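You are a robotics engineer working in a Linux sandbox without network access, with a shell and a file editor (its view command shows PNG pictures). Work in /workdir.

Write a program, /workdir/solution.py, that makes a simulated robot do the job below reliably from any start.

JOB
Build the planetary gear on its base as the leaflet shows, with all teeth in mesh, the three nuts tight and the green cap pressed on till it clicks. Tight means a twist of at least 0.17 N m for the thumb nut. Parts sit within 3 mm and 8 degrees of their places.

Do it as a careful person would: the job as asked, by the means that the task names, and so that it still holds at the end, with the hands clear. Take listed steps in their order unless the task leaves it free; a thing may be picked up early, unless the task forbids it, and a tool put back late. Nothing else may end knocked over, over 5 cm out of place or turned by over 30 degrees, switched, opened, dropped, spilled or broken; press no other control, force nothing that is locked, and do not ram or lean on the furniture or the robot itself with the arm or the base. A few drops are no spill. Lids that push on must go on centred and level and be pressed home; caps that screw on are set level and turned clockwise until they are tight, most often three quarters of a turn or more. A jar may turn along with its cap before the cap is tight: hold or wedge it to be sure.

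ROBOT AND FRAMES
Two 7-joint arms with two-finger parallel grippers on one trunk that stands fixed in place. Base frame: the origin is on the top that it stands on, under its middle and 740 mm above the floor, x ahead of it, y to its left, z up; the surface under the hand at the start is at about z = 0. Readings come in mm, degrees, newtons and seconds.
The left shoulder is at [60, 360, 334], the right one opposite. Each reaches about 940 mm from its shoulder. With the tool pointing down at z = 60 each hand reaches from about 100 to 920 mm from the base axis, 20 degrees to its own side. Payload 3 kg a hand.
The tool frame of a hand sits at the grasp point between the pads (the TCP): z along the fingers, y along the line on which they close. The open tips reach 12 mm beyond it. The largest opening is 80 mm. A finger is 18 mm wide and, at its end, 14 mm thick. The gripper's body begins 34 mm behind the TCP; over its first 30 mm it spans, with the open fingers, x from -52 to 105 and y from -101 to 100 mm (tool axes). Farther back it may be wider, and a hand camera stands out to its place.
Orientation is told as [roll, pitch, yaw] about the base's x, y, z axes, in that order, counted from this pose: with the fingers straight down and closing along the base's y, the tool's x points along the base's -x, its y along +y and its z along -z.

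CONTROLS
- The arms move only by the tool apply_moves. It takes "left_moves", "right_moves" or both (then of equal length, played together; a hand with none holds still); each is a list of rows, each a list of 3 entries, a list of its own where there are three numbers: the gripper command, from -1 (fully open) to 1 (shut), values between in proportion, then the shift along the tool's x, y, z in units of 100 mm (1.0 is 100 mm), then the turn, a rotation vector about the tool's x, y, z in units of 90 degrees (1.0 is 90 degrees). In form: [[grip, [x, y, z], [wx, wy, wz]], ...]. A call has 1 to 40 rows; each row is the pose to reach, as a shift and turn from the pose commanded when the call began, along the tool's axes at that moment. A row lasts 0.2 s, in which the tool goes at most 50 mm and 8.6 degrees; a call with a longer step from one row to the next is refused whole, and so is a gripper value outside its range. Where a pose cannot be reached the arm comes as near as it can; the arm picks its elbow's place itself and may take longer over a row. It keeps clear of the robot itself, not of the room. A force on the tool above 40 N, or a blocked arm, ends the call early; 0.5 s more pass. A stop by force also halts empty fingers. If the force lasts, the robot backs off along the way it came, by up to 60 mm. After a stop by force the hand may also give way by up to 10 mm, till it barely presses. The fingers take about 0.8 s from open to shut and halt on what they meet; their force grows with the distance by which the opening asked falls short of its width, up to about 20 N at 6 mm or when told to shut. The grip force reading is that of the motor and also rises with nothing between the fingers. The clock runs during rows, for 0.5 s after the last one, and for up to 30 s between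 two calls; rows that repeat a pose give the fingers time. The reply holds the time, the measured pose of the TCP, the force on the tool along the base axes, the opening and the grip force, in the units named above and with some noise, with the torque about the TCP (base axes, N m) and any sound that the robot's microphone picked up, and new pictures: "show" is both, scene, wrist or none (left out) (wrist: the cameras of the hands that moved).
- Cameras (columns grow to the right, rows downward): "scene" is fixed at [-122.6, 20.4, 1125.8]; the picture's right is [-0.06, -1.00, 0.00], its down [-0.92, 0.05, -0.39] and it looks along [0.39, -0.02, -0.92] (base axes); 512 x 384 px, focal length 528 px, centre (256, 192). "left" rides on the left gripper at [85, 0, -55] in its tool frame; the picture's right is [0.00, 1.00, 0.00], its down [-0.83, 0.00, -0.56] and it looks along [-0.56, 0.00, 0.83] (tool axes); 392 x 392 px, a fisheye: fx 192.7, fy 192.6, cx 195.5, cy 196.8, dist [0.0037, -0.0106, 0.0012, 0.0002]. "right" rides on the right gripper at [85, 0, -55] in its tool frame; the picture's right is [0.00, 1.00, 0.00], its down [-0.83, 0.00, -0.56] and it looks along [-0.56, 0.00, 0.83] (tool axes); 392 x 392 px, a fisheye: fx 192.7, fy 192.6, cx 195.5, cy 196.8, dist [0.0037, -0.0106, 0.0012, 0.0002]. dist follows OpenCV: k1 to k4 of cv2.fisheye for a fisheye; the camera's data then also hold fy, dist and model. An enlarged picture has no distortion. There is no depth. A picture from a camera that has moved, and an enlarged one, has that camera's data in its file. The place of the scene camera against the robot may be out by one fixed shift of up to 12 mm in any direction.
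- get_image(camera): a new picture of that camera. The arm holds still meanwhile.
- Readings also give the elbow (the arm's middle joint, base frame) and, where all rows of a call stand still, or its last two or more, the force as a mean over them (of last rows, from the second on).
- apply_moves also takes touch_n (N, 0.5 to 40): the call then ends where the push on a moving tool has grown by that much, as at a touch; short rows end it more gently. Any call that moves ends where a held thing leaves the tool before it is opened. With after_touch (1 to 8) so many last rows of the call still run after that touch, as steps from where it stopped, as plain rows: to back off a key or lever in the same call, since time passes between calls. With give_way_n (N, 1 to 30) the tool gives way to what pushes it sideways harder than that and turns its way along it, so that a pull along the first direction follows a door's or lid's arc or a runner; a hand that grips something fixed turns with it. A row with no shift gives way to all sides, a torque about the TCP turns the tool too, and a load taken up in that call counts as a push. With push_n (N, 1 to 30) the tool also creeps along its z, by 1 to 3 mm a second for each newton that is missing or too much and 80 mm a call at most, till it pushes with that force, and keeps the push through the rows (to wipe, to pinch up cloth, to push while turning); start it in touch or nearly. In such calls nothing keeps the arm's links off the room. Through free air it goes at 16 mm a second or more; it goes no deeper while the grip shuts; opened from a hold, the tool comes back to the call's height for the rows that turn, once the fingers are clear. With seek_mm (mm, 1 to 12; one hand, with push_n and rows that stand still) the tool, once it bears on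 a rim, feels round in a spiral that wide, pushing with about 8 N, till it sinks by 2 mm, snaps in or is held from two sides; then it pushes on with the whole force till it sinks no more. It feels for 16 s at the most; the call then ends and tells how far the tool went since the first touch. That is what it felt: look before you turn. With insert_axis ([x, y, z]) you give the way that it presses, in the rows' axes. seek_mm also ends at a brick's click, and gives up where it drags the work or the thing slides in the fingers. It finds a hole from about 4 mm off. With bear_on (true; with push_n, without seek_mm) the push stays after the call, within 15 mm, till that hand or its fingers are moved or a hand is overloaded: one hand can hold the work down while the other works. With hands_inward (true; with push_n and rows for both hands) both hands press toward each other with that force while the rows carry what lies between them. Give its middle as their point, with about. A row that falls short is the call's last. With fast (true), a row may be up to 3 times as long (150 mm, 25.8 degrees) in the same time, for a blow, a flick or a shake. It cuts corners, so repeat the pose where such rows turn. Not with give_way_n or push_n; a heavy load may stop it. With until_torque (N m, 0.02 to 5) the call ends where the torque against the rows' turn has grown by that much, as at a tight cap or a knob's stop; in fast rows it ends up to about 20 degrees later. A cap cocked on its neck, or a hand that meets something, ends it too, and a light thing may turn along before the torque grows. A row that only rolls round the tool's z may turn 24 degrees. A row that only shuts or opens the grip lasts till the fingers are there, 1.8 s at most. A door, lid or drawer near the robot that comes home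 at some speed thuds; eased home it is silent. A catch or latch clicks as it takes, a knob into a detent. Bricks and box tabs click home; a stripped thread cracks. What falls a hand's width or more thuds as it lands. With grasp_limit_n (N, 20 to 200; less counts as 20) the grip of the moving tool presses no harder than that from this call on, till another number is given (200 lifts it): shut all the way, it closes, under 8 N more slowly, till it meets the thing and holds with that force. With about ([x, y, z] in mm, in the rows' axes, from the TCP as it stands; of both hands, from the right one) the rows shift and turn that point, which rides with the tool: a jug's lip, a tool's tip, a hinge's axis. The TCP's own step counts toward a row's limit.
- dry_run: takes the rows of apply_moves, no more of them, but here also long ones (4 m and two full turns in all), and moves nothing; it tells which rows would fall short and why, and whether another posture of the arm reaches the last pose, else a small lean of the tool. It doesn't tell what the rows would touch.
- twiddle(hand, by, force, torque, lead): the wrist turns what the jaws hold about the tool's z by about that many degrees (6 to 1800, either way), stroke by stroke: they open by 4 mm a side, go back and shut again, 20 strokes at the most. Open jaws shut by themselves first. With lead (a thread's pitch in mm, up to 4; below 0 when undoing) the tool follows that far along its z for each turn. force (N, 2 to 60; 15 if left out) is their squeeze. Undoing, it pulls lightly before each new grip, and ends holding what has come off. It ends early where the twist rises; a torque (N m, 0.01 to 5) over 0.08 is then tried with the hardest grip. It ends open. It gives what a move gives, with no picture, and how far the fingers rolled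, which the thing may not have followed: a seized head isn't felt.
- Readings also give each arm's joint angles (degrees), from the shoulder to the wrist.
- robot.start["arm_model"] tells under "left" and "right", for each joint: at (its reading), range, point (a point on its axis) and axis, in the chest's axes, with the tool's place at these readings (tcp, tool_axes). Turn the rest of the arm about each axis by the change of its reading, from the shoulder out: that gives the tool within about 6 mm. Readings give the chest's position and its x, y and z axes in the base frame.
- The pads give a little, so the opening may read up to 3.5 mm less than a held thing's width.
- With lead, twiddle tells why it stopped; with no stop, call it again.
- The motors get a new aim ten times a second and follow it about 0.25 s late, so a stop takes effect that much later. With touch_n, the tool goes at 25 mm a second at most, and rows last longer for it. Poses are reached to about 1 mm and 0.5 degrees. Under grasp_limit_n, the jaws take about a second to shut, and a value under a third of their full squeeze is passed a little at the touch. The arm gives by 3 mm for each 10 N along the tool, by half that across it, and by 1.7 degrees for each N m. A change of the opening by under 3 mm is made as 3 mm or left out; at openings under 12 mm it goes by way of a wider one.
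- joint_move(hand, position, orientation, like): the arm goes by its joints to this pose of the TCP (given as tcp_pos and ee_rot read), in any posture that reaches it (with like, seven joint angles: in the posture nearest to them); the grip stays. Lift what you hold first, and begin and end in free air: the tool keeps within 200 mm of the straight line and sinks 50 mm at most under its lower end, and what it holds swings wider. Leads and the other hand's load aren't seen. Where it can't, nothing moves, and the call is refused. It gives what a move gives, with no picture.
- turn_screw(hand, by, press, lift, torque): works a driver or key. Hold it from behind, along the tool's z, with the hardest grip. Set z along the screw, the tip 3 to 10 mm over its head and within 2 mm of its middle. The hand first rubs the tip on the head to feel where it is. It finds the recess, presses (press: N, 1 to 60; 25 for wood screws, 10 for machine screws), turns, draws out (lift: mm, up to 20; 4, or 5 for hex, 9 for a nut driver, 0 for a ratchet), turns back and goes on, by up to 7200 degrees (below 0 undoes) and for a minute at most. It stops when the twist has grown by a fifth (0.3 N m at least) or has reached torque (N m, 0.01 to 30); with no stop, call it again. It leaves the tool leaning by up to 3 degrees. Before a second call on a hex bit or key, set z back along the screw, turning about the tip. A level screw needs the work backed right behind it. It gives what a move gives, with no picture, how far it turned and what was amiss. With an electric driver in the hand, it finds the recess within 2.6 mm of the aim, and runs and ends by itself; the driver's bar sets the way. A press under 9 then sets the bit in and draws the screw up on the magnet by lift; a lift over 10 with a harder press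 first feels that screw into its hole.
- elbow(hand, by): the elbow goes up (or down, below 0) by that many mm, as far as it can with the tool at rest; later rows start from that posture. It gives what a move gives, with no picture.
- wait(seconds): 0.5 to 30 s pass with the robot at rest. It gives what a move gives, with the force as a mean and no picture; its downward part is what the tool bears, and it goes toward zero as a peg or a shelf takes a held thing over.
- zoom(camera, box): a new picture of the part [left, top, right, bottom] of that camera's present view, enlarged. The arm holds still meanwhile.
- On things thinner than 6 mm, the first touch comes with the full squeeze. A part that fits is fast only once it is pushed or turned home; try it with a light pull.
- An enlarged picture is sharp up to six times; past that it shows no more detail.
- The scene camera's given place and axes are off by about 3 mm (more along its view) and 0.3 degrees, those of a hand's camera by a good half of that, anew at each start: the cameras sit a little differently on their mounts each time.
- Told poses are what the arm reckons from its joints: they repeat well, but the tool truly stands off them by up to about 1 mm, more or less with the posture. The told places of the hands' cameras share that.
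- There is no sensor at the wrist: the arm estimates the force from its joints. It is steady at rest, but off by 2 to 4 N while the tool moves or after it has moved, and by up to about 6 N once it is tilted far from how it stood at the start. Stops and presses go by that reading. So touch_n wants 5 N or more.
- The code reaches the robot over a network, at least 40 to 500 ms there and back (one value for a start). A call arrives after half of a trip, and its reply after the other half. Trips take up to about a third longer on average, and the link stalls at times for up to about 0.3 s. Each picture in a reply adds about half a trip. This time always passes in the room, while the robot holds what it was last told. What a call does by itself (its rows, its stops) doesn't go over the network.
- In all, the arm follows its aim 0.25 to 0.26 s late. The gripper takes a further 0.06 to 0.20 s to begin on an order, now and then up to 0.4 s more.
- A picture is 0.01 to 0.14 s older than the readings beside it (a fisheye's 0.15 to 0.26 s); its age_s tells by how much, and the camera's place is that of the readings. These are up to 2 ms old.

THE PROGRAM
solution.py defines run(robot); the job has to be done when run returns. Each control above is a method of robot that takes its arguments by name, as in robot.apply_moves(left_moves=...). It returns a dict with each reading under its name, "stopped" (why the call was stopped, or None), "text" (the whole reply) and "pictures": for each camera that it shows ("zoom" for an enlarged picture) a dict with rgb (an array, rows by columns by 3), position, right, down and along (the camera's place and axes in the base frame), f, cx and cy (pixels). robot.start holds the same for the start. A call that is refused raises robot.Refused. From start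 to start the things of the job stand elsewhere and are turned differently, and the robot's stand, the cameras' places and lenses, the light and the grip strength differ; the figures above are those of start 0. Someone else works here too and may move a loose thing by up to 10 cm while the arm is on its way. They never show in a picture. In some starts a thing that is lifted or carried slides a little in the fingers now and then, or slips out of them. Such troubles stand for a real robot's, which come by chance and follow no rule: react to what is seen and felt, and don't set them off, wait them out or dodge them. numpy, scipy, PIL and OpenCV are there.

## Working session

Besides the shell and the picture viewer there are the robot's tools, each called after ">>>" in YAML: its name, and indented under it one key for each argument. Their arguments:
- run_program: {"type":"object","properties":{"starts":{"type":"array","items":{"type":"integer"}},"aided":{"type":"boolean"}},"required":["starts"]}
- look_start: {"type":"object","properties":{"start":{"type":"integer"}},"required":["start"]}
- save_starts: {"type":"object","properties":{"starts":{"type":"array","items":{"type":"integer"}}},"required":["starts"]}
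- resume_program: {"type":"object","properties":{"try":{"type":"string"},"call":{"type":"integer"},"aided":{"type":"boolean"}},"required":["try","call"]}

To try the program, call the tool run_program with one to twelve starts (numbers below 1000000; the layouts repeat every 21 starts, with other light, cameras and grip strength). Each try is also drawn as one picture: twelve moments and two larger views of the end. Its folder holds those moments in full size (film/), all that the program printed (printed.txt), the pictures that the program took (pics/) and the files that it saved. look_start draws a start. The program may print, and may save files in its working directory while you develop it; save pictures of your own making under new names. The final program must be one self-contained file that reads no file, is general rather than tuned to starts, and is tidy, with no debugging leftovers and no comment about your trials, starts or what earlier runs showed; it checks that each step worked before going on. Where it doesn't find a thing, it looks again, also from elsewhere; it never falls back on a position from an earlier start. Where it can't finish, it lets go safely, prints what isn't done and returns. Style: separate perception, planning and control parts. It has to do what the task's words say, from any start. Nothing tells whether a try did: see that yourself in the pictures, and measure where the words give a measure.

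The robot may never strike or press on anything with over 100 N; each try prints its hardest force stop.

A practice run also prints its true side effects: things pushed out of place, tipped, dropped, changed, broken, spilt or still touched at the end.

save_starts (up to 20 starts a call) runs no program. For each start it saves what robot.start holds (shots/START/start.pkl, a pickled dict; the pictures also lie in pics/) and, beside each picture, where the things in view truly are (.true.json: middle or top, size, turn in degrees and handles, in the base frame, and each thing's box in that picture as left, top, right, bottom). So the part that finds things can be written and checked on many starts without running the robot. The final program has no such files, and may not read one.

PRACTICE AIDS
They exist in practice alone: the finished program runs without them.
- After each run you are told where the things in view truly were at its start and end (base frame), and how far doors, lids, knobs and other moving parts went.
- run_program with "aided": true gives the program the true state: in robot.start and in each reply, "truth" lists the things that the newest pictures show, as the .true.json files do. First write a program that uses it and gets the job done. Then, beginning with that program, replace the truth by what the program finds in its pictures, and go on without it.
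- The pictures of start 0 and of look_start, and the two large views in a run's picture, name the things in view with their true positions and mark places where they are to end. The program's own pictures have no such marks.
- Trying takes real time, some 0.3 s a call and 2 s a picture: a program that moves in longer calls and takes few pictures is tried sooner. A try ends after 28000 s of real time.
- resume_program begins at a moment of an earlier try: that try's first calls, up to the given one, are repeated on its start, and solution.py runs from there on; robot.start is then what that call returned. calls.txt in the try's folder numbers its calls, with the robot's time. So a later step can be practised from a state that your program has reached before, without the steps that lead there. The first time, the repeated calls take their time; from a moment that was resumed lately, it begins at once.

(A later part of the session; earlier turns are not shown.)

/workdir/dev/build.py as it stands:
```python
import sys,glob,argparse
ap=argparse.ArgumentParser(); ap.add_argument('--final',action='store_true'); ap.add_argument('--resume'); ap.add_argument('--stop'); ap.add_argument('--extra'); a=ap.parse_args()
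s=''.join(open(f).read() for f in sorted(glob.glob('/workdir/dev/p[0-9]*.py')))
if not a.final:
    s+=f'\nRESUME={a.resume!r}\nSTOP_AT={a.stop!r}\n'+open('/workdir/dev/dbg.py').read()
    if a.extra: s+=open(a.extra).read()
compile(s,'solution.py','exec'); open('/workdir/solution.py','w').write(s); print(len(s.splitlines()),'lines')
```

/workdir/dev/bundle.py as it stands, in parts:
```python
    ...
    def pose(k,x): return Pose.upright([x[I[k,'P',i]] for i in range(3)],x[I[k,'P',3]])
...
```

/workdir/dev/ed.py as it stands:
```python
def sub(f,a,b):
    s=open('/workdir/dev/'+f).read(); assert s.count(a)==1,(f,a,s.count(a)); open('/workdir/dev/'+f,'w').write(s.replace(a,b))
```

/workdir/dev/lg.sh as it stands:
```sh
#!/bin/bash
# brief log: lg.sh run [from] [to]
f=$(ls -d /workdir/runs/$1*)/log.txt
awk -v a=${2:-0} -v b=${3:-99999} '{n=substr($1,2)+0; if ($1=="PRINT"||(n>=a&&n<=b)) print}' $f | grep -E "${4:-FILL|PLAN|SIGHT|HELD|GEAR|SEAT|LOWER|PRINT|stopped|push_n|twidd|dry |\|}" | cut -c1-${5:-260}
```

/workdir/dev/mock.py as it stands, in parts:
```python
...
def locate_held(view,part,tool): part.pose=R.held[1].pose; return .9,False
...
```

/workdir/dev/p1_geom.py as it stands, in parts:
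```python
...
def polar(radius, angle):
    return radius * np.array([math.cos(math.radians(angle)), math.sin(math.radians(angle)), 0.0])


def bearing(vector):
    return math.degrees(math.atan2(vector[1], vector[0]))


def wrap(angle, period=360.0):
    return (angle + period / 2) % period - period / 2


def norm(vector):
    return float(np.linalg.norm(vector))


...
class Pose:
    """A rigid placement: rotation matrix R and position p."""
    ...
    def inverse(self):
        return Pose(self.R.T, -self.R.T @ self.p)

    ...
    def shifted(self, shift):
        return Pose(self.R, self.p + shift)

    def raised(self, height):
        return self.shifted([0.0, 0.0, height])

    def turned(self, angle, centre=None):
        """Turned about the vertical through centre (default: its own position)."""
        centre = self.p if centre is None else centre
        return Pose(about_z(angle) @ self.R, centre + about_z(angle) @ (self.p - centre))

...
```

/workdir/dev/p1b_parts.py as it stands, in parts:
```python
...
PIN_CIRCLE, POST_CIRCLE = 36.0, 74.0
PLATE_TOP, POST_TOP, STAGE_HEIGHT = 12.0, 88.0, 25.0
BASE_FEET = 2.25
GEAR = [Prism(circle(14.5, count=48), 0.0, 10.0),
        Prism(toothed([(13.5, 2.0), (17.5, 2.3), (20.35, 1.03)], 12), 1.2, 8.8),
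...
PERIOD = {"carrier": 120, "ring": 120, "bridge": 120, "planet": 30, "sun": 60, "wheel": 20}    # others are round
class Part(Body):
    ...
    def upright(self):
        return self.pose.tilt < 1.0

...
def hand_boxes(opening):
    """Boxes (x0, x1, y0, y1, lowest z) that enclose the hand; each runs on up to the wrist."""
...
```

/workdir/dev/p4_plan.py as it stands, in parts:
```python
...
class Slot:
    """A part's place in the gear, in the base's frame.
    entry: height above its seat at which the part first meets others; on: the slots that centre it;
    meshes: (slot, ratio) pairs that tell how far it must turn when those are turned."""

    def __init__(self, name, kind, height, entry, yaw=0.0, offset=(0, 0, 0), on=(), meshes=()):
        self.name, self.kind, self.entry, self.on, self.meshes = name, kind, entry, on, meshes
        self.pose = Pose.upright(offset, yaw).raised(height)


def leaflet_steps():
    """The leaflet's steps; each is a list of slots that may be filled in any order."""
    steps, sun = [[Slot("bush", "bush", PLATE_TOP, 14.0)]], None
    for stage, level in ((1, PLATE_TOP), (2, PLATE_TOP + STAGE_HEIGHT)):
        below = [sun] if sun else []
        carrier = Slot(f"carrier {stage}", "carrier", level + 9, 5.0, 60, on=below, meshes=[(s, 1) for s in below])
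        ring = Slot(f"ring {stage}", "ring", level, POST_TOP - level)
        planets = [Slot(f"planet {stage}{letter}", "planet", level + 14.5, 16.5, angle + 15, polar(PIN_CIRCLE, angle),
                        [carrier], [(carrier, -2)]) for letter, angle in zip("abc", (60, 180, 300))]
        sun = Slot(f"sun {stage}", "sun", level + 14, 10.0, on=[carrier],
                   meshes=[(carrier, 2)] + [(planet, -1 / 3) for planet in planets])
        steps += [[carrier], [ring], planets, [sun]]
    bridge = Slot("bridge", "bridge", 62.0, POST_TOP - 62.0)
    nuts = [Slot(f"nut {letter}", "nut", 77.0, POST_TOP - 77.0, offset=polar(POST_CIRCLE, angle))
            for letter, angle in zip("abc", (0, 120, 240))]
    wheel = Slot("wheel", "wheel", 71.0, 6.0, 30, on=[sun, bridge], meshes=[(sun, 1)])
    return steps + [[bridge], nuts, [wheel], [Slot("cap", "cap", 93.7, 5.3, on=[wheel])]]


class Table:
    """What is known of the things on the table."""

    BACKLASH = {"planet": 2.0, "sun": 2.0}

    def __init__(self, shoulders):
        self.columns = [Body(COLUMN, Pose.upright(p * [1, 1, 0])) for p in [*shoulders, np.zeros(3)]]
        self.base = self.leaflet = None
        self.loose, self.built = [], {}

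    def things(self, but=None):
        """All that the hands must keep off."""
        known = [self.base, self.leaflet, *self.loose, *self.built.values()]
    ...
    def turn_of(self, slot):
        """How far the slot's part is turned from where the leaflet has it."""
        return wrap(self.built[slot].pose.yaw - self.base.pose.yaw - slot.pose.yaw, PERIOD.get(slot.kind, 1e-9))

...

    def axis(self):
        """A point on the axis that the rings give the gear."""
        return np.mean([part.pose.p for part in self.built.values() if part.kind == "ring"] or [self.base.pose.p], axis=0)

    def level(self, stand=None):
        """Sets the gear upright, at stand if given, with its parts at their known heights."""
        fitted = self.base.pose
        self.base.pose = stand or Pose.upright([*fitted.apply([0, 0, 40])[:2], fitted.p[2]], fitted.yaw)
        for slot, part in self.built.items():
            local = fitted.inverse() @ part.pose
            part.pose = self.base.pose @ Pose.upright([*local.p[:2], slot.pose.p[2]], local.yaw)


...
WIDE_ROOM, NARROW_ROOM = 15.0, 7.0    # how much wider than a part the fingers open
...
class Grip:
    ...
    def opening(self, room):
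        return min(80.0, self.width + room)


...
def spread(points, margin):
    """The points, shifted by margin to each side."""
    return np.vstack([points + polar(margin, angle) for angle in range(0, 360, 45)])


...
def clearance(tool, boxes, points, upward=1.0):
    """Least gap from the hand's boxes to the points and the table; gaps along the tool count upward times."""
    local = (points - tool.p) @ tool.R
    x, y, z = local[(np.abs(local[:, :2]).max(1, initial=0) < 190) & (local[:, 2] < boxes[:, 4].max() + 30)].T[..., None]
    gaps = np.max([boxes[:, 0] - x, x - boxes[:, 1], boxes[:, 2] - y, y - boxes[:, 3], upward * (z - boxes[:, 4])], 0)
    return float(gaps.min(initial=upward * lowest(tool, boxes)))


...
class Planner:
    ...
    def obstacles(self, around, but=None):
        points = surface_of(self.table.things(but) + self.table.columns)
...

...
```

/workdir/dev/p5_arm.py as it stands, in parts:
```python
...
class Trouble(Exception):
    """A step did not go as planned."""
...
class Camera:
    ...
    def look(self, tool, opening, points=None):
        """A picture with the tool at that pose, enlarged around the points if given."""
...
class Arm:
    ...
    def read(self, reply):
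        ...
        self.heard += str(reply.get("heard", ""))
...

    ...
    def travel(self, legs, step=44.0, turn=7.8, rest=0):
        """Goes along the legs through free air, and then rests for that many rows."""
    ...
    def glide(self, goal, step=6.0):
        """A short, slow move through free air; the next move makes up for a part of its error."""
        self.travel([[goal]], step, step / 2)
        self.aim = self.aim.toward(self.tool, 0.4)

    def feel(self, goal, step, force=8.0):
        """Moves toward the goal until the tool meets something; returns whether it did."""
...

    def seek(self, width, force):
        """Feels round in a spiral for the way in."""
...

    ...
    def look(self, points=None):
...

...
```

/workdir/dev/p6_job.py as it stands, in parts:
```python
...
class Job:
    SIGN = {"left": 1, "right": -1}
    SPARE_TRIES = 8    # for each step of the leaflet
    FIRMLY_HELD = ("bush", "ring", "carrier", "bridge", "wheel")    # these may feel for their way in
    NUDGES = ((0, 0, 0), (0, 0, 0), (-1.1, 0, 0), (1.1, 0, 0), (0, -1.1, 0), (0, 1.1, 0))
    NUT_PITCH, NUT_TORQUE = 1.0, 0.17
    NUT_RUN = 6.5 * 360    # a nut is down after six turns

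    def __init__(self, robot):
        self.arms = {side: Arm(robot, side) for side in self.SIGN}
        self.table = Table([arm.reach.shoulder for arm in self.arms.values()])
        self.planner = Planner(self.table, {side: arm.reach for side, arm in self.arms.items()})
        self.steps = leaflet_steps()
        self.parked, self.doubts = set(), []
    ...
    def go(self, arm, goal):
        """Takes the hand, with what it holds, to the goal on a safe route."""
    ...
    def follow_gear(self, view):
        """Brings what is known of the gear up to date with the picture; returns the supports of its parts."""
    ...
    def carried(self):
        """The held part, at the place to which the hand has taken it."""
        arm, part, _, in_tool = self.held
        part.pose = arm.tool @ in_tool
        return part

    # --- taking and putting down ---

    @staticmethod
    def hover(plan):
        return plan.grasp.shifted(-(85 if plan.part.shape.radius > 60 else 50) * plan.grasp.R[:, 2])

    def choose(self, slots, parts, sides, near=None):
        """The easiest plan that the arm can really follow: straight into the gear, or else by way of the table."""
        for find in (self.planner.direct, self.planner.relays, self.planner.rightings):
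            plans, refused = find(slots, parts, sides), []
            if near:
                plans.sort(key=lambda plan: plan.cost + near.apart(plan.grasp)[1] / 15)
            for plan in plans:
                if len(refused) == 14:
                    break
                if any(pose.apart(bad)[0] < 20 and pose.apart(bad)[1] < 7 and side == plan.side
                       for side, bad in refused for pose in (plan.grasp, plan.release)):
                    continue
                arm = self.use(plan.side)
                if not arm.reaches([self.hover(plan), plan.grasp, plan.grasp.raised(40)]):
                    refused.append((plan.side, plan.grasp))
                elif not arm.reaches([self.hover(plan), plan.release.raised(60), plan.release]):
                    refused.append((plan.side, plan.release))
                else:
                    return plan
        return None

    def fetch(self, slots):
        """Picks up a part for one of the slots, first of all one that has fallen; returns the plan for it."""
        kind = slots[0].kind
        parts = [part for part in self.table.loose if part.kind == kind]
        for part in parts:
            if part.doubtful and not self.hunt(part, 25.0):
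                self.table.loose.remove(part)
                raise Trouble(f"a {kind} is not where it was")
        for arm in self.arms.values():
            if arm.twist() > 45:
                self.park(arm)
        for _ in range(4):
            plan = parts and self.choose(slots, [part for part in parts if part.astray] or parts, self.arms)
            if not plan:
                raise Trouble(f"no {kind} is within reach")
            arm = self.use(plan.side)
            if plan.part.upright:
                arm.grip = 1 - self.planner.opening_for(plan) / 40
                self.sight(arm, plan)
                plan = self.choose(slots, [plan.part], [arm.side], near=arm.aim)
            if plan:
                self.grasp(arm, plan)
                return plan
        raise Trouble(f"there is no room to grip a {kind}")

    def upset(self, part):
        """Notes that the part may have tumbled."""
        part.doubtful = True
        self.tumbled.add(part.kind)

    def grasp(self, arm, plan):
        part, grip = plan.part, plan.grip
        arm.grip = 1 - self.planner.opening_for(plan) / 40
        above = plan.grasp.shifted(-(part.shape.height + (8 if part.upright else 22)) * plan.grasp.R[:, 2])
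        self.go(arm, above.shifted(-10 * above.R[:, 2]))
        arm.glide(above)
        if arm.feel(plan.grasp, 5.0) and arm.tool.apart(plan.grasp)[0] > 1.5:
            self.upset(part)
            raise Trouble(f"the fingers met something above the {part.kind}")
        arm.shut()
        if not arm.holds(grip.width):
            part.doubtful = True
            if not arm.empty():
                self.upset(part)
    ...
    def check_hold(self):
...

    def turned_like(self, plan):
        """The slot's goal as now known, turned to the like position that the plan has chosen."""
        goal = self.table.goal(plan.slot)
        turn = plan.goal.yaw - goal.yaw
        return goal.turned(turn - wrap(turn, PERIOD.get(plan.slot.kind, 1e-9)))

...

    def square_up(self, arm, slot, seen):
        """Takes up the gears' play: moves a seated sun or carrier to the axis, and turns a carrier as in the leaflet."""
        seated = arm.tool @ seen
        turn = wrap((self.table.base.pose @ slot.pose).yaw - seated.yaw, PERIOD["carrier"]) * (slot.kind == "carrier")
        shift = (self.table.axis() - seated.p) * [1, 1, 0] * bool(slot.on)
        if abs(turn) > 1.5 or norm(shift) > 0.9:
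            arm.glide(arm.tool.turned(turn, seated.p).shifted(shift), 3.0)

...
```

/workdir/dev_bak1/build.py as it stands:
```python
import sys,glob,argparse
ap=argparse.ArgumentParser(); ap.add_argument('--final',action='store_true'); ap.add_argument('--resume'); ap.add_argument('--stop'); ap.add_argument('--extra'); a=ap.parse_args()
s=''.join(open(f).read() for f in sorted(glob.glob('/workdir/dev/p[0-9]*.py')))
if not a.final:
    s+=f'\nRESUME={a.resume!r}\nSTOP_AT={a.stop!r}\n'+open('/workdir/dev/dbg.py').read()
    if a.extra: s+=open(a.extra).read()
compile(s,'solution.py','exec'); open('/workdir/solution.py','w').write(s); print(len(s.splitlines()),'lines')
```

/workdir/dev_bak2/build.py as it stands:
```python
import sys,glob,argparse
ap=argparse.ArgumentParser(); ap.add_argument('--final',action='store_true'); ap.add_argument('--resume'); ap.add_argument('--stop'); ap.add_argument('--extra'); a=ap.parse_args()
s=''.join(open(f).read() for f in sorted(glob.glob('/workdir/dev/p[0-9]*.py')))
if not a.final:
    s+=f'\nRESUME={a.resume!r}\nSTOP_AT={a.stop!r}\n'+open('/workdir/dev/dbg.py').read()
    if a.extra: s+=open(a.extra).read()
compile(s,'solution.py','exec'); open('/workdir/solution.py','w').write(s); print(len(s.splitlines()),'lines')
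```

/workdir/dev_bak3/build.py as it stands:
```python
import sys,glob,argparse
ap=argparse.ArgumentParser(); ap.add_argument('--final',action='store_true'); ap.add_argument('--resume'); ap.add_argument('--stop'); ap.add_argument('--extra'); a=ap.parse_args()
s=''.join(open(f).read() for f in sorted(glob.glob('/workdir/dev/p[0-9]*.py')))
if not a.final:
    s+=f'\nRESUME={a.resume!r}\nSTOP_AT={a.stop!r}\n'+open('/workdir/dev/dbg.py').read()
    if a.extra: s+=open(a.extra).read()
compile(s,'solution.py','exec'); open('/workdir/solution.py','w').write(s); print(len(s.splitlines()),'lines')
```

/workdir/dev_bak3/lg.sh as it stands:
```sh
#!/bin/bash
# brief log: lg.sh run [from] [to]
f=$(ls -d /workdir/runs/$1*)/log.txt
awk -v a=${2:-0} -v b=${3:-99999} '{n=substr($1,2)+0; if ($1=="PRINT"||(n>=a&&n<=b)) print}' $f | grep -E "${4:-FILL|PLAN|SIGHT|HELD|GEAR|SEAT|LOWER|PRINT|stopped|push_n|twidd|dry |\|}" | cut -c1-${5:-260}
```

```bash
cd /workdir/dev; cat > /tmp/e1.py <<'EOF'
from ed import sub
f='p4_plan.py'
sub(f,'''    meshes: (slot, ratio) pairs that tell how far it must turn when those are turned."""

    def __init__(self, name, kind, height, entry, yaw=0.0, offset=(0, 0, 0), on=(), meshes=()):
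        self.name, self.kind, self.entry, self.on, self.meshes = name, kind, entry, on, meshes
''','''    meshes: (slot, ratio) pairs that tell how far it must turn when those are turned; ring: a planet's ring."""

    def __init__(self, name, kind, height, entry, yaw=0.0, offset=(0, 0, 0), on=(), meshes=(), ring=None):
        self.name, self.kind, self.entry, self.on, self.meshes, self.ring = name, kind, entry, on, meshes, ring
''')
sub(f,'''                        [carrier], [(carrier, -2)]) for letter, angle in zip("abc", (60, 180, 300))]
        sun = Slot(f"sun {stage}", "sun", level + 14, 10.0, on=[carrier],''','''                        on=[carrier], ring=ring) for letter, angle in zip("abc", (60, 180, 300))]
        sun = Slot(f"sun {stage}", "sun", level + 14, TOOTH_HEIGHT, on=[carrier],''')
sub(f,'''    BACKLASH = {"planet": 2.0, "sun": 2.0}
''','''    BACKLASH = {"sun": 2.0}
    ON_POSTS = ("bush", "ring", "bridge")
''')
sub(f,'''    def axis(self):
''','''    def meshed(self, slot, slack):
        """Where a planet meshes with its ring, with that much slack, as nearly as its carrier can be drawn there."""
        ring = Pose.upright(self.built[slot.ring].pose.p, self.base.pose.yaw + self.turn_of(slot.ring))
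        pin, floats = self.goal(slot).p - ring.p, bool(slot.on[0].on)
        radius, play = norm(pin[:2]), 4.0 if floats else 0.7
        place = polar(np.clip(PIN_CIRCLE - slack, radius - play, radius + play), bearing(slot.pose.p))
        return ring @ Pose.upright(place, slot.pose.yaw).raised(pin[2])

    def axis(self):
''')
sub(f,'''        """Sets the gear upright, at stand if given, with its parts at their known heights."""''',
'''        """Sets the gear upright, with its parts at their known heights. With stand, it is put there
        for a new look, and the parts that the base's posts hold are drawn toward their places."""''')
sub(f,'''            part.pose = self.base.pose @ Pose.upright([*local.p[:2], slot.pose.p[2]], local.yaw)
''','''            offset = (local.p - slot.pose.p) * [1, 1, 0] * (0.5 if stand and slot.kind in self.ON_POSTS else 1.0)
            part.pose = self.base.pose @ Pose.upright(slot.pose.p + offset, local.yaw)
''')
sub('p1b_parts.py','''BASE_FEET = 2.25
''','''BASE_FEET, TOOTH_HEIGHT = 2.25, 10.0
''')
sub('p5_arm.py','''        self.travel([[goal]], step, step / 2)''','''        self.travel([[goal]], step, 3.0)''')
f='p6_job.py'
s=open(f).read()
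a=s.index('    def turned_like(self, plan):'); b=s.index('    def square_up(')
s=s[:a]+'''    @staticmethod
    def turned_like(plan, goal):
        """The goal, turned to the like position that the plan has chosen."""
        turn = plan.goal.yaw - goal.yaw
        return goal.turned(turn - wrap(turn, PERIOD.get(plan.slot.kind, 1e-9)))

    def line_up(self, plan):
        """Looks at the held part over its slot; returns the part's goal, and its pose in the tool."""
        arm, part, grip, in_tool = self.held
        self.table.level(self.stand)
        goal = self.turned_like(plan, self.table.goal(plan.slot))
        over = (goal @ in_tool.inverse()).raised(plan.slot.entry + (12 if part.shape.radius > 60 else 16))
        if norm((over.p - arm.aim.p)[:2]) > 6:
            self.go(arm, over.raised(5))
        arm.glide(over)
        self.check_hold()
        view = arm.look(np.vstack([spread(self.carried().surface, 7), spread(goal.p, 32)]))
        support, slid = locate_held(view, part, arm.tool)
        if support < 0.4:
            raise Trouble(f"the {part.kind} sits askew in the fingers")
        self.follow_gear(view)
        goal, seen = self.turned_like(plan, self.table.goal(plan.slot)), arm.tool.inverse() @ part.pose
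        if slid:
            self.held = (arm, part, grip, seen)
            seat, points = goal.raised(2.0) @ seen.inverse(), self.planner.obstacles(goal.p, but=part)
            if part.pose.tilt > 10 or clearance(seat, hand_boxes(grip.opening(NARROW_ROOM)), points, 4.0) < 1.0:
                raise Trouble(f"the {part.kind} has slid too far in the fingers")
        return goal, seen

    def lower(self, arm, seat, entry, seek=False):
        """Lowers the tool toward the pose in which the held part is seated; returns how far short of it it stopped."""
        arm.glide(seat.raised(entry + 2), 2.0)
        depth = min(entry, 5.0)
        if arm.feel(seat.raised(entry - depth), 1.0, 5.0):
            if seek and arm.tool.p[2] > seat.p[2] + max(entry - 3.5, 2.6):
                arm.seek(2.5, 4.0)
        elif entry > depth:
            arm.feel(seat.raised(0.5), 4.0)
        self.check_hold()
        return arm.tool.p[2] - seat.p[2]

    def insert(self, plan):
        """Seats the held part in its slot (a nut: on the thread; the cap: in the bore). Returns its pose in the tool.
        A planet goes onto its pin first, and then draws the carrier along to where it meshes with the ring."""
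        arm, slot, on_pin = self.arms[plan.side], plan.slot, TOOTH_HEIGHT + 2
        for attempt, nudge in enumerate(self.NUDGES):
            goal, seen = self.line_up(plan)
            goal, entry = goal.shifted(arm.aim.R @ nudge), slot.entry
            arm.glide(goal.raised(entry + 6) @ seen.inverse())
            if slot.ring:
                if self.lower(arm, goal.raised(on_pin) @ seen.inverse(), entry - on_pin) > 1.3:
                    continue
                goal, entry = self.turned_like(plan, self.table.meshed(slot, 0.8 if attempt else 0.3)), TOOTH_HEIGHT
            for turn in self.TURNS.get(slot.kind, (0,)):
                short = self.lower(arm, goal.turned(turn) @ seen.inverse(), entry, attempt and slot.kind in self.FIRMLY_HELD)
                if short < self.SHORT.get(slot.kind, 2.6):
                    return seen
                arm.glide(arm.aim.raised(2.5))
        raise Trouble(f"the {slot.name} does not go into its place")

'''+s[b:]
open(f,'w').write(s)
sub(f,'''    NUT_PITCH, NUT_TORQUE''','''    TURNS = {"planet": (0, 5, -5), "sun": (0, 5, -5), "wheel": (0, 20, -20)}    # tried where edge meets edge
    SHORT = {"planet": 4.5, "sun": 4.5, "nut": 8.5, "cap": 3.3}    # how far above its seat a part counts as in
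    NUT_PITCH, NUT_TORQUE''')
sub(f,'norm(shift) > 0.9','norm(shift) > 0.6')
sub(f,'SPARE_TRIES = 8 ','SPARE_TRIES = 10 ')
EOF
PYTHONPATH=. python3 /tmp/e1.py && time python3 mock.py 0 6 2>&1 | tail; grep -n "turned_like\|line_up" *.py | grep -v "^p6"; ./lg.sh 018 287 295 "." 300 | grep -v PRINT
```

```text
== layout 0
The gear is built.
   sim 1134s calls 442 cpu 54 worst (3.5, 'carrier 1', array([286.,   8.,  60.])) ['relay planet', 'relay planet', 'relay planet', 'relay planet', 'relay planet', 'relay planet']
Traceback (most recent call last):
  File "/workdir/dev/mock.py", line 114, in <module>
    R=Robot(LAY[s],np.random.default_rng(A.seed*100+s)); R.log=[]; t0=time.time(); print('== layout',s,flush=True)
            ~~~^^^
KeyError: 6
[287 442]   zoom {'camera': 'left', 'box': [122, 125, 272, 276]}
[287 442]    HELD carrier 0.94  shift [ 0.35  0.05 -1.39] turn [0.16 0.42 0.11]
[287 442] GEAR cpu 0.2 base 0.72 [295.11 -10.06   2.72] yaw 0.13 tilt 0.16 moved [-0.04 -0.8   0.47]
[287 442]        carrier 1 0.75 (0.2,-0.3) 1.0 | ring 1 0.79 (0.3,-0.6) -0.0 | p1c 0.80 (0.2,0.0) 0.4 | p1a 0.83 (-0.1,-0.2) -0.7 | p1b 0.81 (0.1,-0.7) -0.3 | sun 1 0.89 (0.5,-0.6) 1.0
[287 442] SEAT [313.41 -10.28  70.87] [ 0.26 -0.52  1.31]
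[288 444]   apply l 2  [313.6, -9.6, 81.9] [0.3, -0.5, 1.3] F [-0.1, 0.6, -0.6] T [-0.14, 0.01, -0.07] o 69.2 q [30, 15, 22, 146, -17, 21, 70]  
[289 446]   apply l 3  [313.9, -10.9, 77.9] [0.3, -0.4, 1.4] F [0.3, 0.7, -0.4] T [-0.08, 0.12, -0.13] o 69.2 q [31, 16, 22, 146, -18, 20, 70]  
[290 447]   apply l 6 {'touch_n': 5.0} [314.1, -10.5, 71.3] [0.2, -0.4, 1.4] F [2.2, 1.0, 0.0] T [-0.11, 0.21, -0.18] o 69.2 q [30, 17, 22, 146, -21, 20, 72]  
[290 447] LOWER short 0.43 off [ 0.69 -0.22  0.43]
[291 448]   apply l 1  [314.0, -10.5, 71.3] [0.2, -0.4, 1.4] F [1.9, 1.0, -0.4] T [-0.1, 0.21, -0.18] o 77.2 q [30, 17, 22, 146, -21, 20, 72]  
[292 450]   apply l 4  [312.6, -10.2, 98.7] [0.2, -0.5, 1.4] F [0.1, 0.8, -0.7] T [-0.26, 0.02, -0.12] o 77.2 q [27, 12, 26, 147, -15, 23, 68]  
[294 452]   apply l 8  [340.2, -9.8, 152.5] [-0.1, 0.1, -0.1] F [0.7, 0.3, 0.1] T [-0.12, -0.09, -0.21] o 77.2 q [23, 5, 29, 144, -4, 32, 56]  
[295 452]   zoom {'camera': 'left', 'box': [115, 40, 278, 205]}
[295 452] GEAR cpu 0.3 base 0.79 [295.01  -9.8    2.44] yaw 0.11 tilt 0.14 moved [-0.14 -0.55  0.19]
[295 452]        carrier 1 0.80 (-0.5,-0.0) -0.1 | ring 1 0.71 (0.0,-0.6) 0.1 | p1c 0.80 (0.2,0.0) -1.3 | p1a 0.84 (-0.1,-0.1) 0.3 | p1b 0.82 (-0.1,-0.5) -0.5 | sun 1 0.61 (1.0,-0.9) 1.4 | carrier 2 0.79 (1.0,-1.2) 1.1
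[295 452] === FILL ['ring 2'] WALL 22.9 cpu 80
real	0m54.640s
user	0m47.746s
sys	0m7.007s
```

```bash
cd /workdir; diff <(sed -n '/def screw/,/def verify/p' runs/017_start39/solution.py) <(sed -n '/def screw/,/def verify/p' dev/p6_job.py) | head -150; dev/lg.sh 017_start39 0 9999 "FILL" 100 | tail -7
```

```text
10c10
<             arm.grip = 1 - self.held[2].opening(RELEASE_ROOM) / 40
---
>             arm.grip = 1 - self.held[2].opening(NARROW_ROOM) / 40
26,30c26,28
<             table.level(self.stand)
<             view = arm.look(spread(table.goal(slot).p, 30))
<             locate_gear(view, table.base, table.built.values(), self.blockers(arm))
<             table.level()
<             gap = height_of_nut(view, self.carried(), bridge, [arm.fingers()])
---
>             nut, view = self.carried(), arm.look(spread(table.goal(slot).p, 30))
>             self.follow_gear(view)
>             gap = height_of_nut(view, nut, bridge)
38,39c36,37
<         arm.grip = 1.0
<         yaw = Pose(arm.aim.R @ DOWN, arm.aim.p).yaw
---
>         self.doubts.append("the cap was not heard to click")
>         arm.grip, yaw = 1.0, Pose(arm.aim.R @ DOWN, arm.aim.p).yaw
46a45
>                 self.doubts.pop()
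48,275d46
<         self.doubts.append("the cap was not heard to click")
< 
<     def fill(self, slots):
<         """Fills one of the slots, or brings a part for them within reach."""
<         plan = self.fetch(slots)
<         if not plan.slot:
<             self.set_down(plan.goal)
<             return
<         arm, part, slot = self.arms[plan.side], plan.part, plan.slot
<         arm.heard = ""
<         seen = self.insert(plan)
<         if slot.kind in ("carrier", "sun"):
<             self.square_up(arm, slot, seen)
<         if slot.kind == "nut":
<             self.tighten(arm, slot, seen)
<         seated = arm.tool @ seen
<         part.pose = Pose.upright([*seated.p[:2], self.table.goal(slot).p[2]], seated.yaw)
<         self.table.loose.remove(part)
<         self.table.built[slot] = part
<         self.let_go(28.0)
<         if slot.kind == "cap":
<             self.press_home(arm, part)
<         if slot.kind != "nut" and self.inspect(arm)[part] < 0.4:
<             print(f"the {slot.name} looks out of place")
< 
<     def put_away(self):
<         """Sets what the fingers still hold down on a free spot, and takes the hands up."""
<         if self.held and self.held[0].holds(self.held[2].width):
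<             arm, part, grip, in_tool = self.held
<             pose, shoulder = arm.aim @ in_tool, arm.reach.shoulder
<             points = self.planner.obstacles(pose.p, but=part)
<             goals = [Pose.upright(spot, pose.yaw + bearing(spot - shoulder) - bearing(pose.p - shoulder))
<                      for spot in self.planner.free_spots(part) if 330 < norm(spot - shoulder) < 560]
<             goals.sort(key=lambda goal: norm(goal.p - pose.p) + 100 * (norm((goal.p - pose.p)[:2]) < 50))
<             self.set_down(next((goal for goal in goals if self.planner.effort(
<                 arm.side, goal @ in_tool.inverse(), grip.opening(RELEASE_ROOM), points, 3.0) < math.inf), goals[0]))
<         self.held = None
<         for arm in self.arms.values():
<             if arm.aim.p[2] < 190:
<                 arm.open_to(min(80.0, arm.opening + RELEASE_ROOM))
<                 self.go(arm, arm.aim.raised(200 - arm.aim.p[2]))
< 
<     def recover(self):
<         """Frees the hands and looks at everything anew."""
<         self.put_away()
<         self.survey()
< 
<     def build(self):
<         for step in self.steps:
<             troubles, upset = 0, False
<             while slots := [slot for slot in step if slot not in self.table.built]:
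<                 try:
<                     if upset:
<                         self.recover()
<                     upset = False
<                     if not self.stand:
<                         self.inspect(self.use("left" if self.table.base.pose.p[1] > -30 else "right"))
<                     self.fill(slots)
<                 except Trouble as trouble:
<                     print(f"Trouble: {trouble}.")
<                     troubles, upset = troubles + 1, True
<                     if troubles == self.TRIES:
<                         raise
< 
<     def withdraw(self):
<         for action in [self.put_away] + [partial(self.park, arm) for arm in self.arms.values()]:
<             try:
<                 action()
<             except Trouble as trouble:
<                 print(f"Trouble while withdrawing: {trouble}.")
< 
< 
< def run(robot):
<     job = Job(robot)
<     try:
<         job.survey()
<         job.build()
<     except Trouble as trouble:
<         missing = [slot.name for step in job.steps for slot in step if slot not in job.table.built]
<         job.doubts.append(f"stopped because {trouble}; not built in: {', '.join(missing)}")
<     job.withdraw()
<     print("Not done: " + "; ".join(job.doubts) + "." if job.doubts else "The gear is built.")
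< 
< RESUME=None
< STOP_AT=None
< 
< 
< # ---- development wrapper ----
< import pickle as _pk, traceback as _tb, time as _time
< np.set_printoptions(precision=2, suppress=True, linewidth=170)
< _LOG = open('log.txt', 'w', buffering=1)
< _S = {'n': 0, 't': 0.0, 'k': 0, 'job': None}
< def _log(*a): print(f"[{_S['n']} {_S['t']:.0f}]", *a, file=_LOG)
< _print = print
< def print(*a, **k):
<     if 'file' in k: return _print(*a, **k)
<     _print(f"[{_S['n']} {_S['t']:.0f}]", *a); _print('PRINT', *a, file=_LOG)
< class _Proxy:
<     def __init__(s, r): s._r = r; s.start = r.start; s.Refused = r.Refused
<     def __getattr__(s, name):
<         f = getattr(s._r, name)
<         def call(**kw):
<             _S['n'] += 1
<             r = f(**kw)
<             if r.get('time'): _S['t'] = r['time']
<             side = kw.get('hand') or ('left' if 'left_moves' in kw else 'right' if 'right_moves' in kw else None)
<             o = {k: v for k, v in kw.items() if not k.endswith('_moves')}
<             if name == 'dry_run':
<                 if 'fall short' in r['text']: _log('  dry', side, r['text'][:260].replace('\n', ' '))
<             elif side:
<                 extra = [l for l in r['text'].split('\n') if not l.startswith(('left_', 'right_', 'time', 'chest', 'left joints', 'right joints', 'stopped'))]
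<                 _log(' ', name[:5], side[0], len(kw.get(side + '_moves', [])), o or '', r[side + '_tcp_pos'], r[side + '_ee_rot'], 'F', r[side + '_ft_force'], 'T', r[side + '_torque'], 'o', r[side + '_opening'], 'q', [round(q) for q in r[side + '_joint angles']], (r['stopped'] or '')[:70 if 'touch_n' in kw else 200], ' | '.join(extra)[:400])
<             else: _log(' ', name, o)
<             return r
<         return call
< def _P(p): return (p.R.copy(), p.p.copy())
< def _pose_text(p): return f"{p.p} yaw {p.yaw:.1f} tilt {p.tilt:.1f}"
< def _kind(b): return getattr(b, 'kind', None)
< def _shot(name, view, before, bodies, others):
<     _S['k'] += 1
<     tag = f"L{_S['n']:04d}_{name}"
<     pic = dict(rgb=view.rgb, f=view.focal[0], fy=view.focal[1], cx=view.centre[0] + .5, cy=view.centre[1] + .5, dist=view.distortion, model='fisheye' if view.distortion is not None else None)
<     _pk.dump(dict(pic=pic, pose=_P(view.pose), before=before, after=[(b.kind, _P(b.pose)) for b in bodies], fingers=_S.get('fingers')), open(tag + '.pkl', 'wb'))
<     k = 2
<     im = cv2.resize((255 * (view.rgb / 255.) ** .75).astype(np.uint8), None, fx=k, fy=k, interpolation=cv2.INTER_CUBIC)
<     for i, b in enumerate(bodies):
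<         for x, y in view.project(b.pose.apply(visible_edges(view, b, list(bodies) + list(others))[0])):
[451 719] === FILL ['nut a', 'nut b', 'nut c']
[494 846] === FILL ['nut b', 'nut c']
[537 976] === FILL ['nut b']
[551 1000] === FILL ['nut b']
[593 1129] === FILL ['wheel']
[615 1162] === FILL ['cap']
[657 1193] === FILL ['cap']
```

```bash
cd /workdir/dev; python3 build.py; grep -c "DROP RATE" ../solution.py; rm -rf ../dev_bak4; cp -r ../dev ../dev_bak4
```

```text
2218 lines
0
```

>>> run_program:
  starts: [105,106,107,108,110,112,114,116,117,119,120,122]

```text
start 105: the program ran to its end; ended at 1299 s after 757 calls; force stops 0; side effects: none; picture: runs/019_start105/film.png
truly, at the start (base frame, mm): bronze bush middle [520.0, 245.0, 5.0], turned -76.0 degrees; planet carrier middle [364.0, 198.0, 11.0], turned -100.0 degrees; ring gear middle [167.0, 72.0, 13.0], turned -74.0 degrees; planet gear middle [198.0, 263.0, 9.0], turned -69.0 degrees; planet gear middle [266.0, 252.0, 9.0], turned -71.0 degrees; planet gear middle [219.0, 375.0, 9.0], turned -57.0 degrees; sun gear middle [439.0, 293.0, 12.0], turned -75.0 degrees; planet carrier middle [424.0, -122.0, 11.0], turned -111.0 degrees; ring gear middle [224.0, -143.0, 13.0], turned -72.0 degrees; planet gear middle [208.0, -276.0, 9.0], turned -103.0 degrees; planet gear middle [295.0, -282.0, 9.0], turned -87.0 degrees; planet gear middle [176.0, -376.0, 9.0], turned -89.0 degrees; sun gear middle [456.0, -478.0, 12.0], turned -72.0 degrees; top bridge middle [450.0, -344.0, 8.0], turned -89.0 degrees; white handwheel middle [466.0, 369.0, 14.0], turned -68.0 degrees; thumb nut middle [426.0, 85.0, 7.0], turned -125.0 degrees
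truly, at the end (base frame, mm): ring gear middle [304.0, -10.0, 51.0], turned -90.0 degrees; planet gear middle [314.0, -41.0, 38.0], turned -75.0 degrees; planet gear middle [313.0, 21.0, 38.0], turned -75.0 degrees; planet gear middle [313.0, 21.0, 63.0], turned -43.0 degrees; sun gear middle [296.0, -10.0, 66.0], turned -90.0 degrees; planet carrier middle [286.0, -10.0, 59.0], turned -89.0 degrees; ring gear middle [291.0, -3.0, 27.0], turned 30.0 degrees; planet gear middle [313.0, -41.0, 63.0], turned -105.0 degrees; planet gear middle [259.0, -10.0, 63.0], turned -74.0 degrees; sun gear middle [295.0, -10.0, 41.0], turned -30.0 degrees; top bridge middle [314.0, -10.0, 72.0], turned -90.0 degrees; white handwheel middle [296.0, -11.0, 87.0], turned -94.0 degrees; thumb nut middle [258.0, -74.0, 86.0], turned 157.0 degrees; thumb nut middle [258.0, 54.0, 86.0], turned -103.0 degrees; thumb nut middle [369.0, -10.0, 86.0], turned -147.0 degrees; green centre cap middle [296.0, -11.0, 104.0], turned -122.0 degrees
[182 277] Trouble: the left arm was stopped: stopped in row 7 (left hand): the held thing left the tool; the commanded pose is now the measured one.
[501 748] Trouble: the right arm was stopped: stopped in row 11 (right hand): the held thing left the tool; the commanded pose is now the measured one.
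[685 1175] Trouble: the left arm was stopped: stopped in row 7 (left hand): the held thing left the tool; the commanded pose is now the measured one.
[757 1299] The gear is built.

start 106: the simulator could not run this start; take another

start 107: the simulator could not run this start; take another

start 108: the program ran to its end; ended at 1379 s after 737 calls; force stops 0; side effects: none; picture: runs/019_start108/film.png
truly, at the start (base frame, mm): bronze bush middle [571.0, 234.0, 5.0], turned -90.0 degrees; planet carrier middle [417.0, 188.0, 11.0], turned -111.0 degrees; ring gear middle [258.0, 169.0, 13.0], turned -96.0 degrees; planet gear middle [247.0, 296.0, 9.0], turned -66.0 degrees; planet gear middle [325.0, 305.0, 9.0], turned -107.0 degrees; planet gear middle [395.0, 367.0, 9.0], turned -126.0 degrees; sun gear middle [507.0, 268.0, 12.0], turned -75.0 degrees; planet carrier middle [372.0, -166.0, 11.0], turned -67.0 degrees; ring gear middle [156.0, -184.0, 13.0], turned -60.0 degrees; planet gear middle [206.0, -391.0, 9.0], turned -121.0 degrees; planet gear middle [329.0, -357.0, 9.0], turned -81.0 degrees; planet gear middle [280.0, -482.0, 9.0], turned -62.0 degrees; sun gear middle [356.0, -508.0, 12.0], turned -115.0 degrees; top bridge middle [460.0, -342.0, 8.0], turned -93.0 degrees; white handwheel middle [556.0, 346.0, 14.0], turned -61.0 degrees; thumb nut middle [441.0, 33.0, 7.0], turned -90.0 degrees
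truly, at the end (base frame, mm): planet carrier middle [286.0, -10.0, 59.0], turned -90.0 degrees; ring gear middle [304.0, -10.0, 27.0], turned -90.0 degrees; planet gear middle [313.0, 21.0, 63.0], turned -73.0 degrees; planet gear middle [313.0, -41.0, 38.0], turned -105.0 degrees; planet gear middle [259.0, -10.0, 38.0], turned -136.0 degrees; sun gear middle [295.0, -10.0, 41.0], turned -89.0 degrees; ring gear middle [303.0, -10.0, 51.0], turned -90.0 degrees; planet gear middle [259.0, -10.0, 63.0], turned -75.0 degrees; planet gear middle [313.0, -41.0, 63.0], turned -16.0 degrees; sun gear middle [295.0, -10.0, 66.0], turned -90.0 degrees; top bridge middle [313.0, -10.0, 72.0], turned -90.0 degrees; white handwheel middle [295.0, -10.0, 87.0], turned 31.0 degrees; thumb nut middle [258.0, 54.0, 86.0], turned -144.0 degrees; thumb nut middle [369.0, -10.0, 86.0], turned -146.0 degrees; thumb nut middle [258.0, -74.0, 86.0], turned -131.0 degrees; green centre cap middle [295.0, -10.0, 104.0], turned -97.0 degrees
[54 91] Trouble: the fingers met something above the bush.
[644 1219] Trouble: the wheel does not lie as it did.
[655 1243] Trouble: the wheel does not lie as it did.
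[737 1379] The gear is built.

start 110: the simulator could not run this start; take another

start 112: the simulator could not run this start; take another

start 114: the program ran to its end; ended at 1179 s after 675 calls; force stops 0; side effects: none; picture: runs/019_start114/film.png
truly, at the start (base frame, mm): bronze bush middle [459.0, 362.0, 5.0], turned -98.0 degrees; planet carrier middle [356.0, 237.0, 11.0], turned -86.0 degrees; ring gear middle [195.0, 208.0, 13.0], turned -69.0 degrees; planet gear middle [162.0, 425.0, 9.0], turned -124.0 degrees; planet gear middle [360.0, 469.0, 9.0], turned -115.0 degrees; planet gear middle [279.0, 427.0, 9.0], turned -99.0 degrees; sun gear middle [405.0, 351.0, 12.0], turned -96.0 degrees; planet carrier middle [431.0, -86.0, 11.0], turned -74.0 degrees; ring gear middle [178.0, -138.0, 13.0], turned -83.0 degrees; planet gear middle [153.0, -268.0, 9.0], turned -79.0 degrees; planet gear middle [219.0, -270.0, 9.0], turned -76.0 degrees; planet gear middle [292.0, -320.0, 9.0], turned -113.0 degrees; sun gear middle [282.0, -396.0, 12.0], turned -108.0 degrees; top bridge middle [492.0, -238.0, 8.0], turned -90.0 degrees; white handwheel middle [323.0, 350.0, 14.0], turned -86.0 degrees; thumb nut middle [436.0, 267.0, 7.0], turned -117.0 degrees
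truly, at the end (base frame, mm): planet carrier middle [286.0, 90.0, 59.0], turned -90.0 degrees; ring gear middle [304.0, 90.0, 51.0], turned -90.0 degrees; planet gear middle [260.0, 90.0, 63.0], turned -166.0 degrees; sun gear middle [295.0, 91.0, 41.0], turned -91.0 degrees; ring gear middle [304.0, 90.0, 26.0], turned -90.0 degrees; planet gear middle [313.0, 121.0, 63.0], turned -74.0 degrees; planet gear middle [313.0, 59.0, 63.0], turned -75.0 degrees; planet gear middle [313.0, 59.0, 38.0], turned -106.0 degrees; sun gear middle [295.0, 90.0, 66.0], turned -89.0 degrees; top bridge middle [313.0, 90.0, 72.0], turned -90.0 degrees; white handwheel middle [295.0, 90.0, 87.0], turned -89.0 degrees; thumb nut middle [369.0, 90.0, 86.0], turned -154.0 degrees; thumb nut middle [258.0, 26.0, 86.0], turned -151.0 degrees; thumb nut middle [258.0, 154.0, 86.0], turned -128.0 degrees; green centre cap middle [295.0, 90.0, 104.0], turned -75.0 degrees; tall black workpiece middle [335.0, 895.0, 19.0], turned 90.0 degrees
[498 778] Trouble: the fingers missed the nut.
[605 1064] Trouble: the right arm was stopped: fell short.
[675 1179] The gear is built.

start 116: the simulator could not run this start; take another

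start 117: the simulator could not run this start; take another

start 119: the simulator could not run this start; take another

start 120: the program ran to its end; ended at 1202 s after 667 calls; force stops 0; side effects: none; picture: runs/019_start120/film.png
truly, at the start (base frame, mm): bronze bush middle [537.0, 280.0, 5.0], turned -112.0 degrees; planet carrier middle [386.0, 191.0, 11.0], turned -109.0 degrees; ring gear middle [182.0, 80.0, 13.0], turned -69.0 degrees; planet gear middle [268.0, 226.0, 9.0], turned -57.0 degrees; sun gear middle [391.0, 322.0, 12.0], turned -87.0 degrees; planet carrier middle [354.0, -170.0, 11.0], turned -119.0 degrees; ring gear middle [187.0, -154.0, 13.0], turned -117.0 degrees; planet gear middle [229.0, -344.0, 9.0], turned -80.0 degrees; planet gear middle [301.0, -349.0, 9.0], turned -118.0 degrees; planet gear middle [395.0, -473.0, 9.0], turned -118.0 degrees; sun gear middle [403.0, -401.0, 12.0], turned -87.0 degrees; top bridge middle [518.0, -327.0, 8.0], turned -86.0 degrees; white handwheel middle [517.0, 359.0, 14.0], turned -80.0 degrees; thumb nut middle [424.0, 73.0, 7.0], turned -66.0 degrees; thumb nut middle [492.0, 429.0, 7.0], turned -117.0 degrees; thumb nut middle [382.0, -320.0, 7.0], turned -113.0 degrees
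truly, at the end (base frame, mm): planet carrier middle [286.0, -10.0, 59.0], turned -90.0 degrees; ring gear middle [304.0, -10.0, 51.0], turned -90.0 degrees; planet gear middle [259.0, -10.0, 63.0], turned -105.0 degrees; planet gear middle [313.0, 21.0, 63.0], turned -134.0 degrees; sun gear middle [295.0, -10.0, 41.0], turned -90.0 degrees; ring gear middle [290.0, -2.0, 26.0], turned 30.0 degrees; planet gear middle [313.0, -41.0, 63.0], turned -105.0 degrees; planet gear middle [313.0, 21.0, 38.0], turned -106.0 degrees; planet gear middle [313.0, -41.0, 38.0], turned -106.0 degrees; sun gear middle [296.0, -10.0, 66.0], turned -30.0 degrees; top bridge middle [314.0, -9.0, 72.0], turned -90.0 degrees; white handwheel middle [296.0, -10.0, 87.0], turned -90.0 degrees; thumb nut middle [258.0, 54.0, 86.0], turned -51.0 degrees; thumb nut middle [369.0, -10.0, 86.0], turned -150.0 degrees; thumb nut middle [258.0, -74.0, 86.0], turned -148.0 degrees; green centre cap middle [296.0, -10.0, 102.0], turned -136.0 degrees
[117 197] Trouble: the planet does not lie as it did.
[226 355] Trouble: the left arm was stopped: stopped in row 6 (left hand): the held thing left the tool; the commanded pose is now the measured one.
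[667 1202] The gear is built.

start 122: the simulator could not run this start; take another
```

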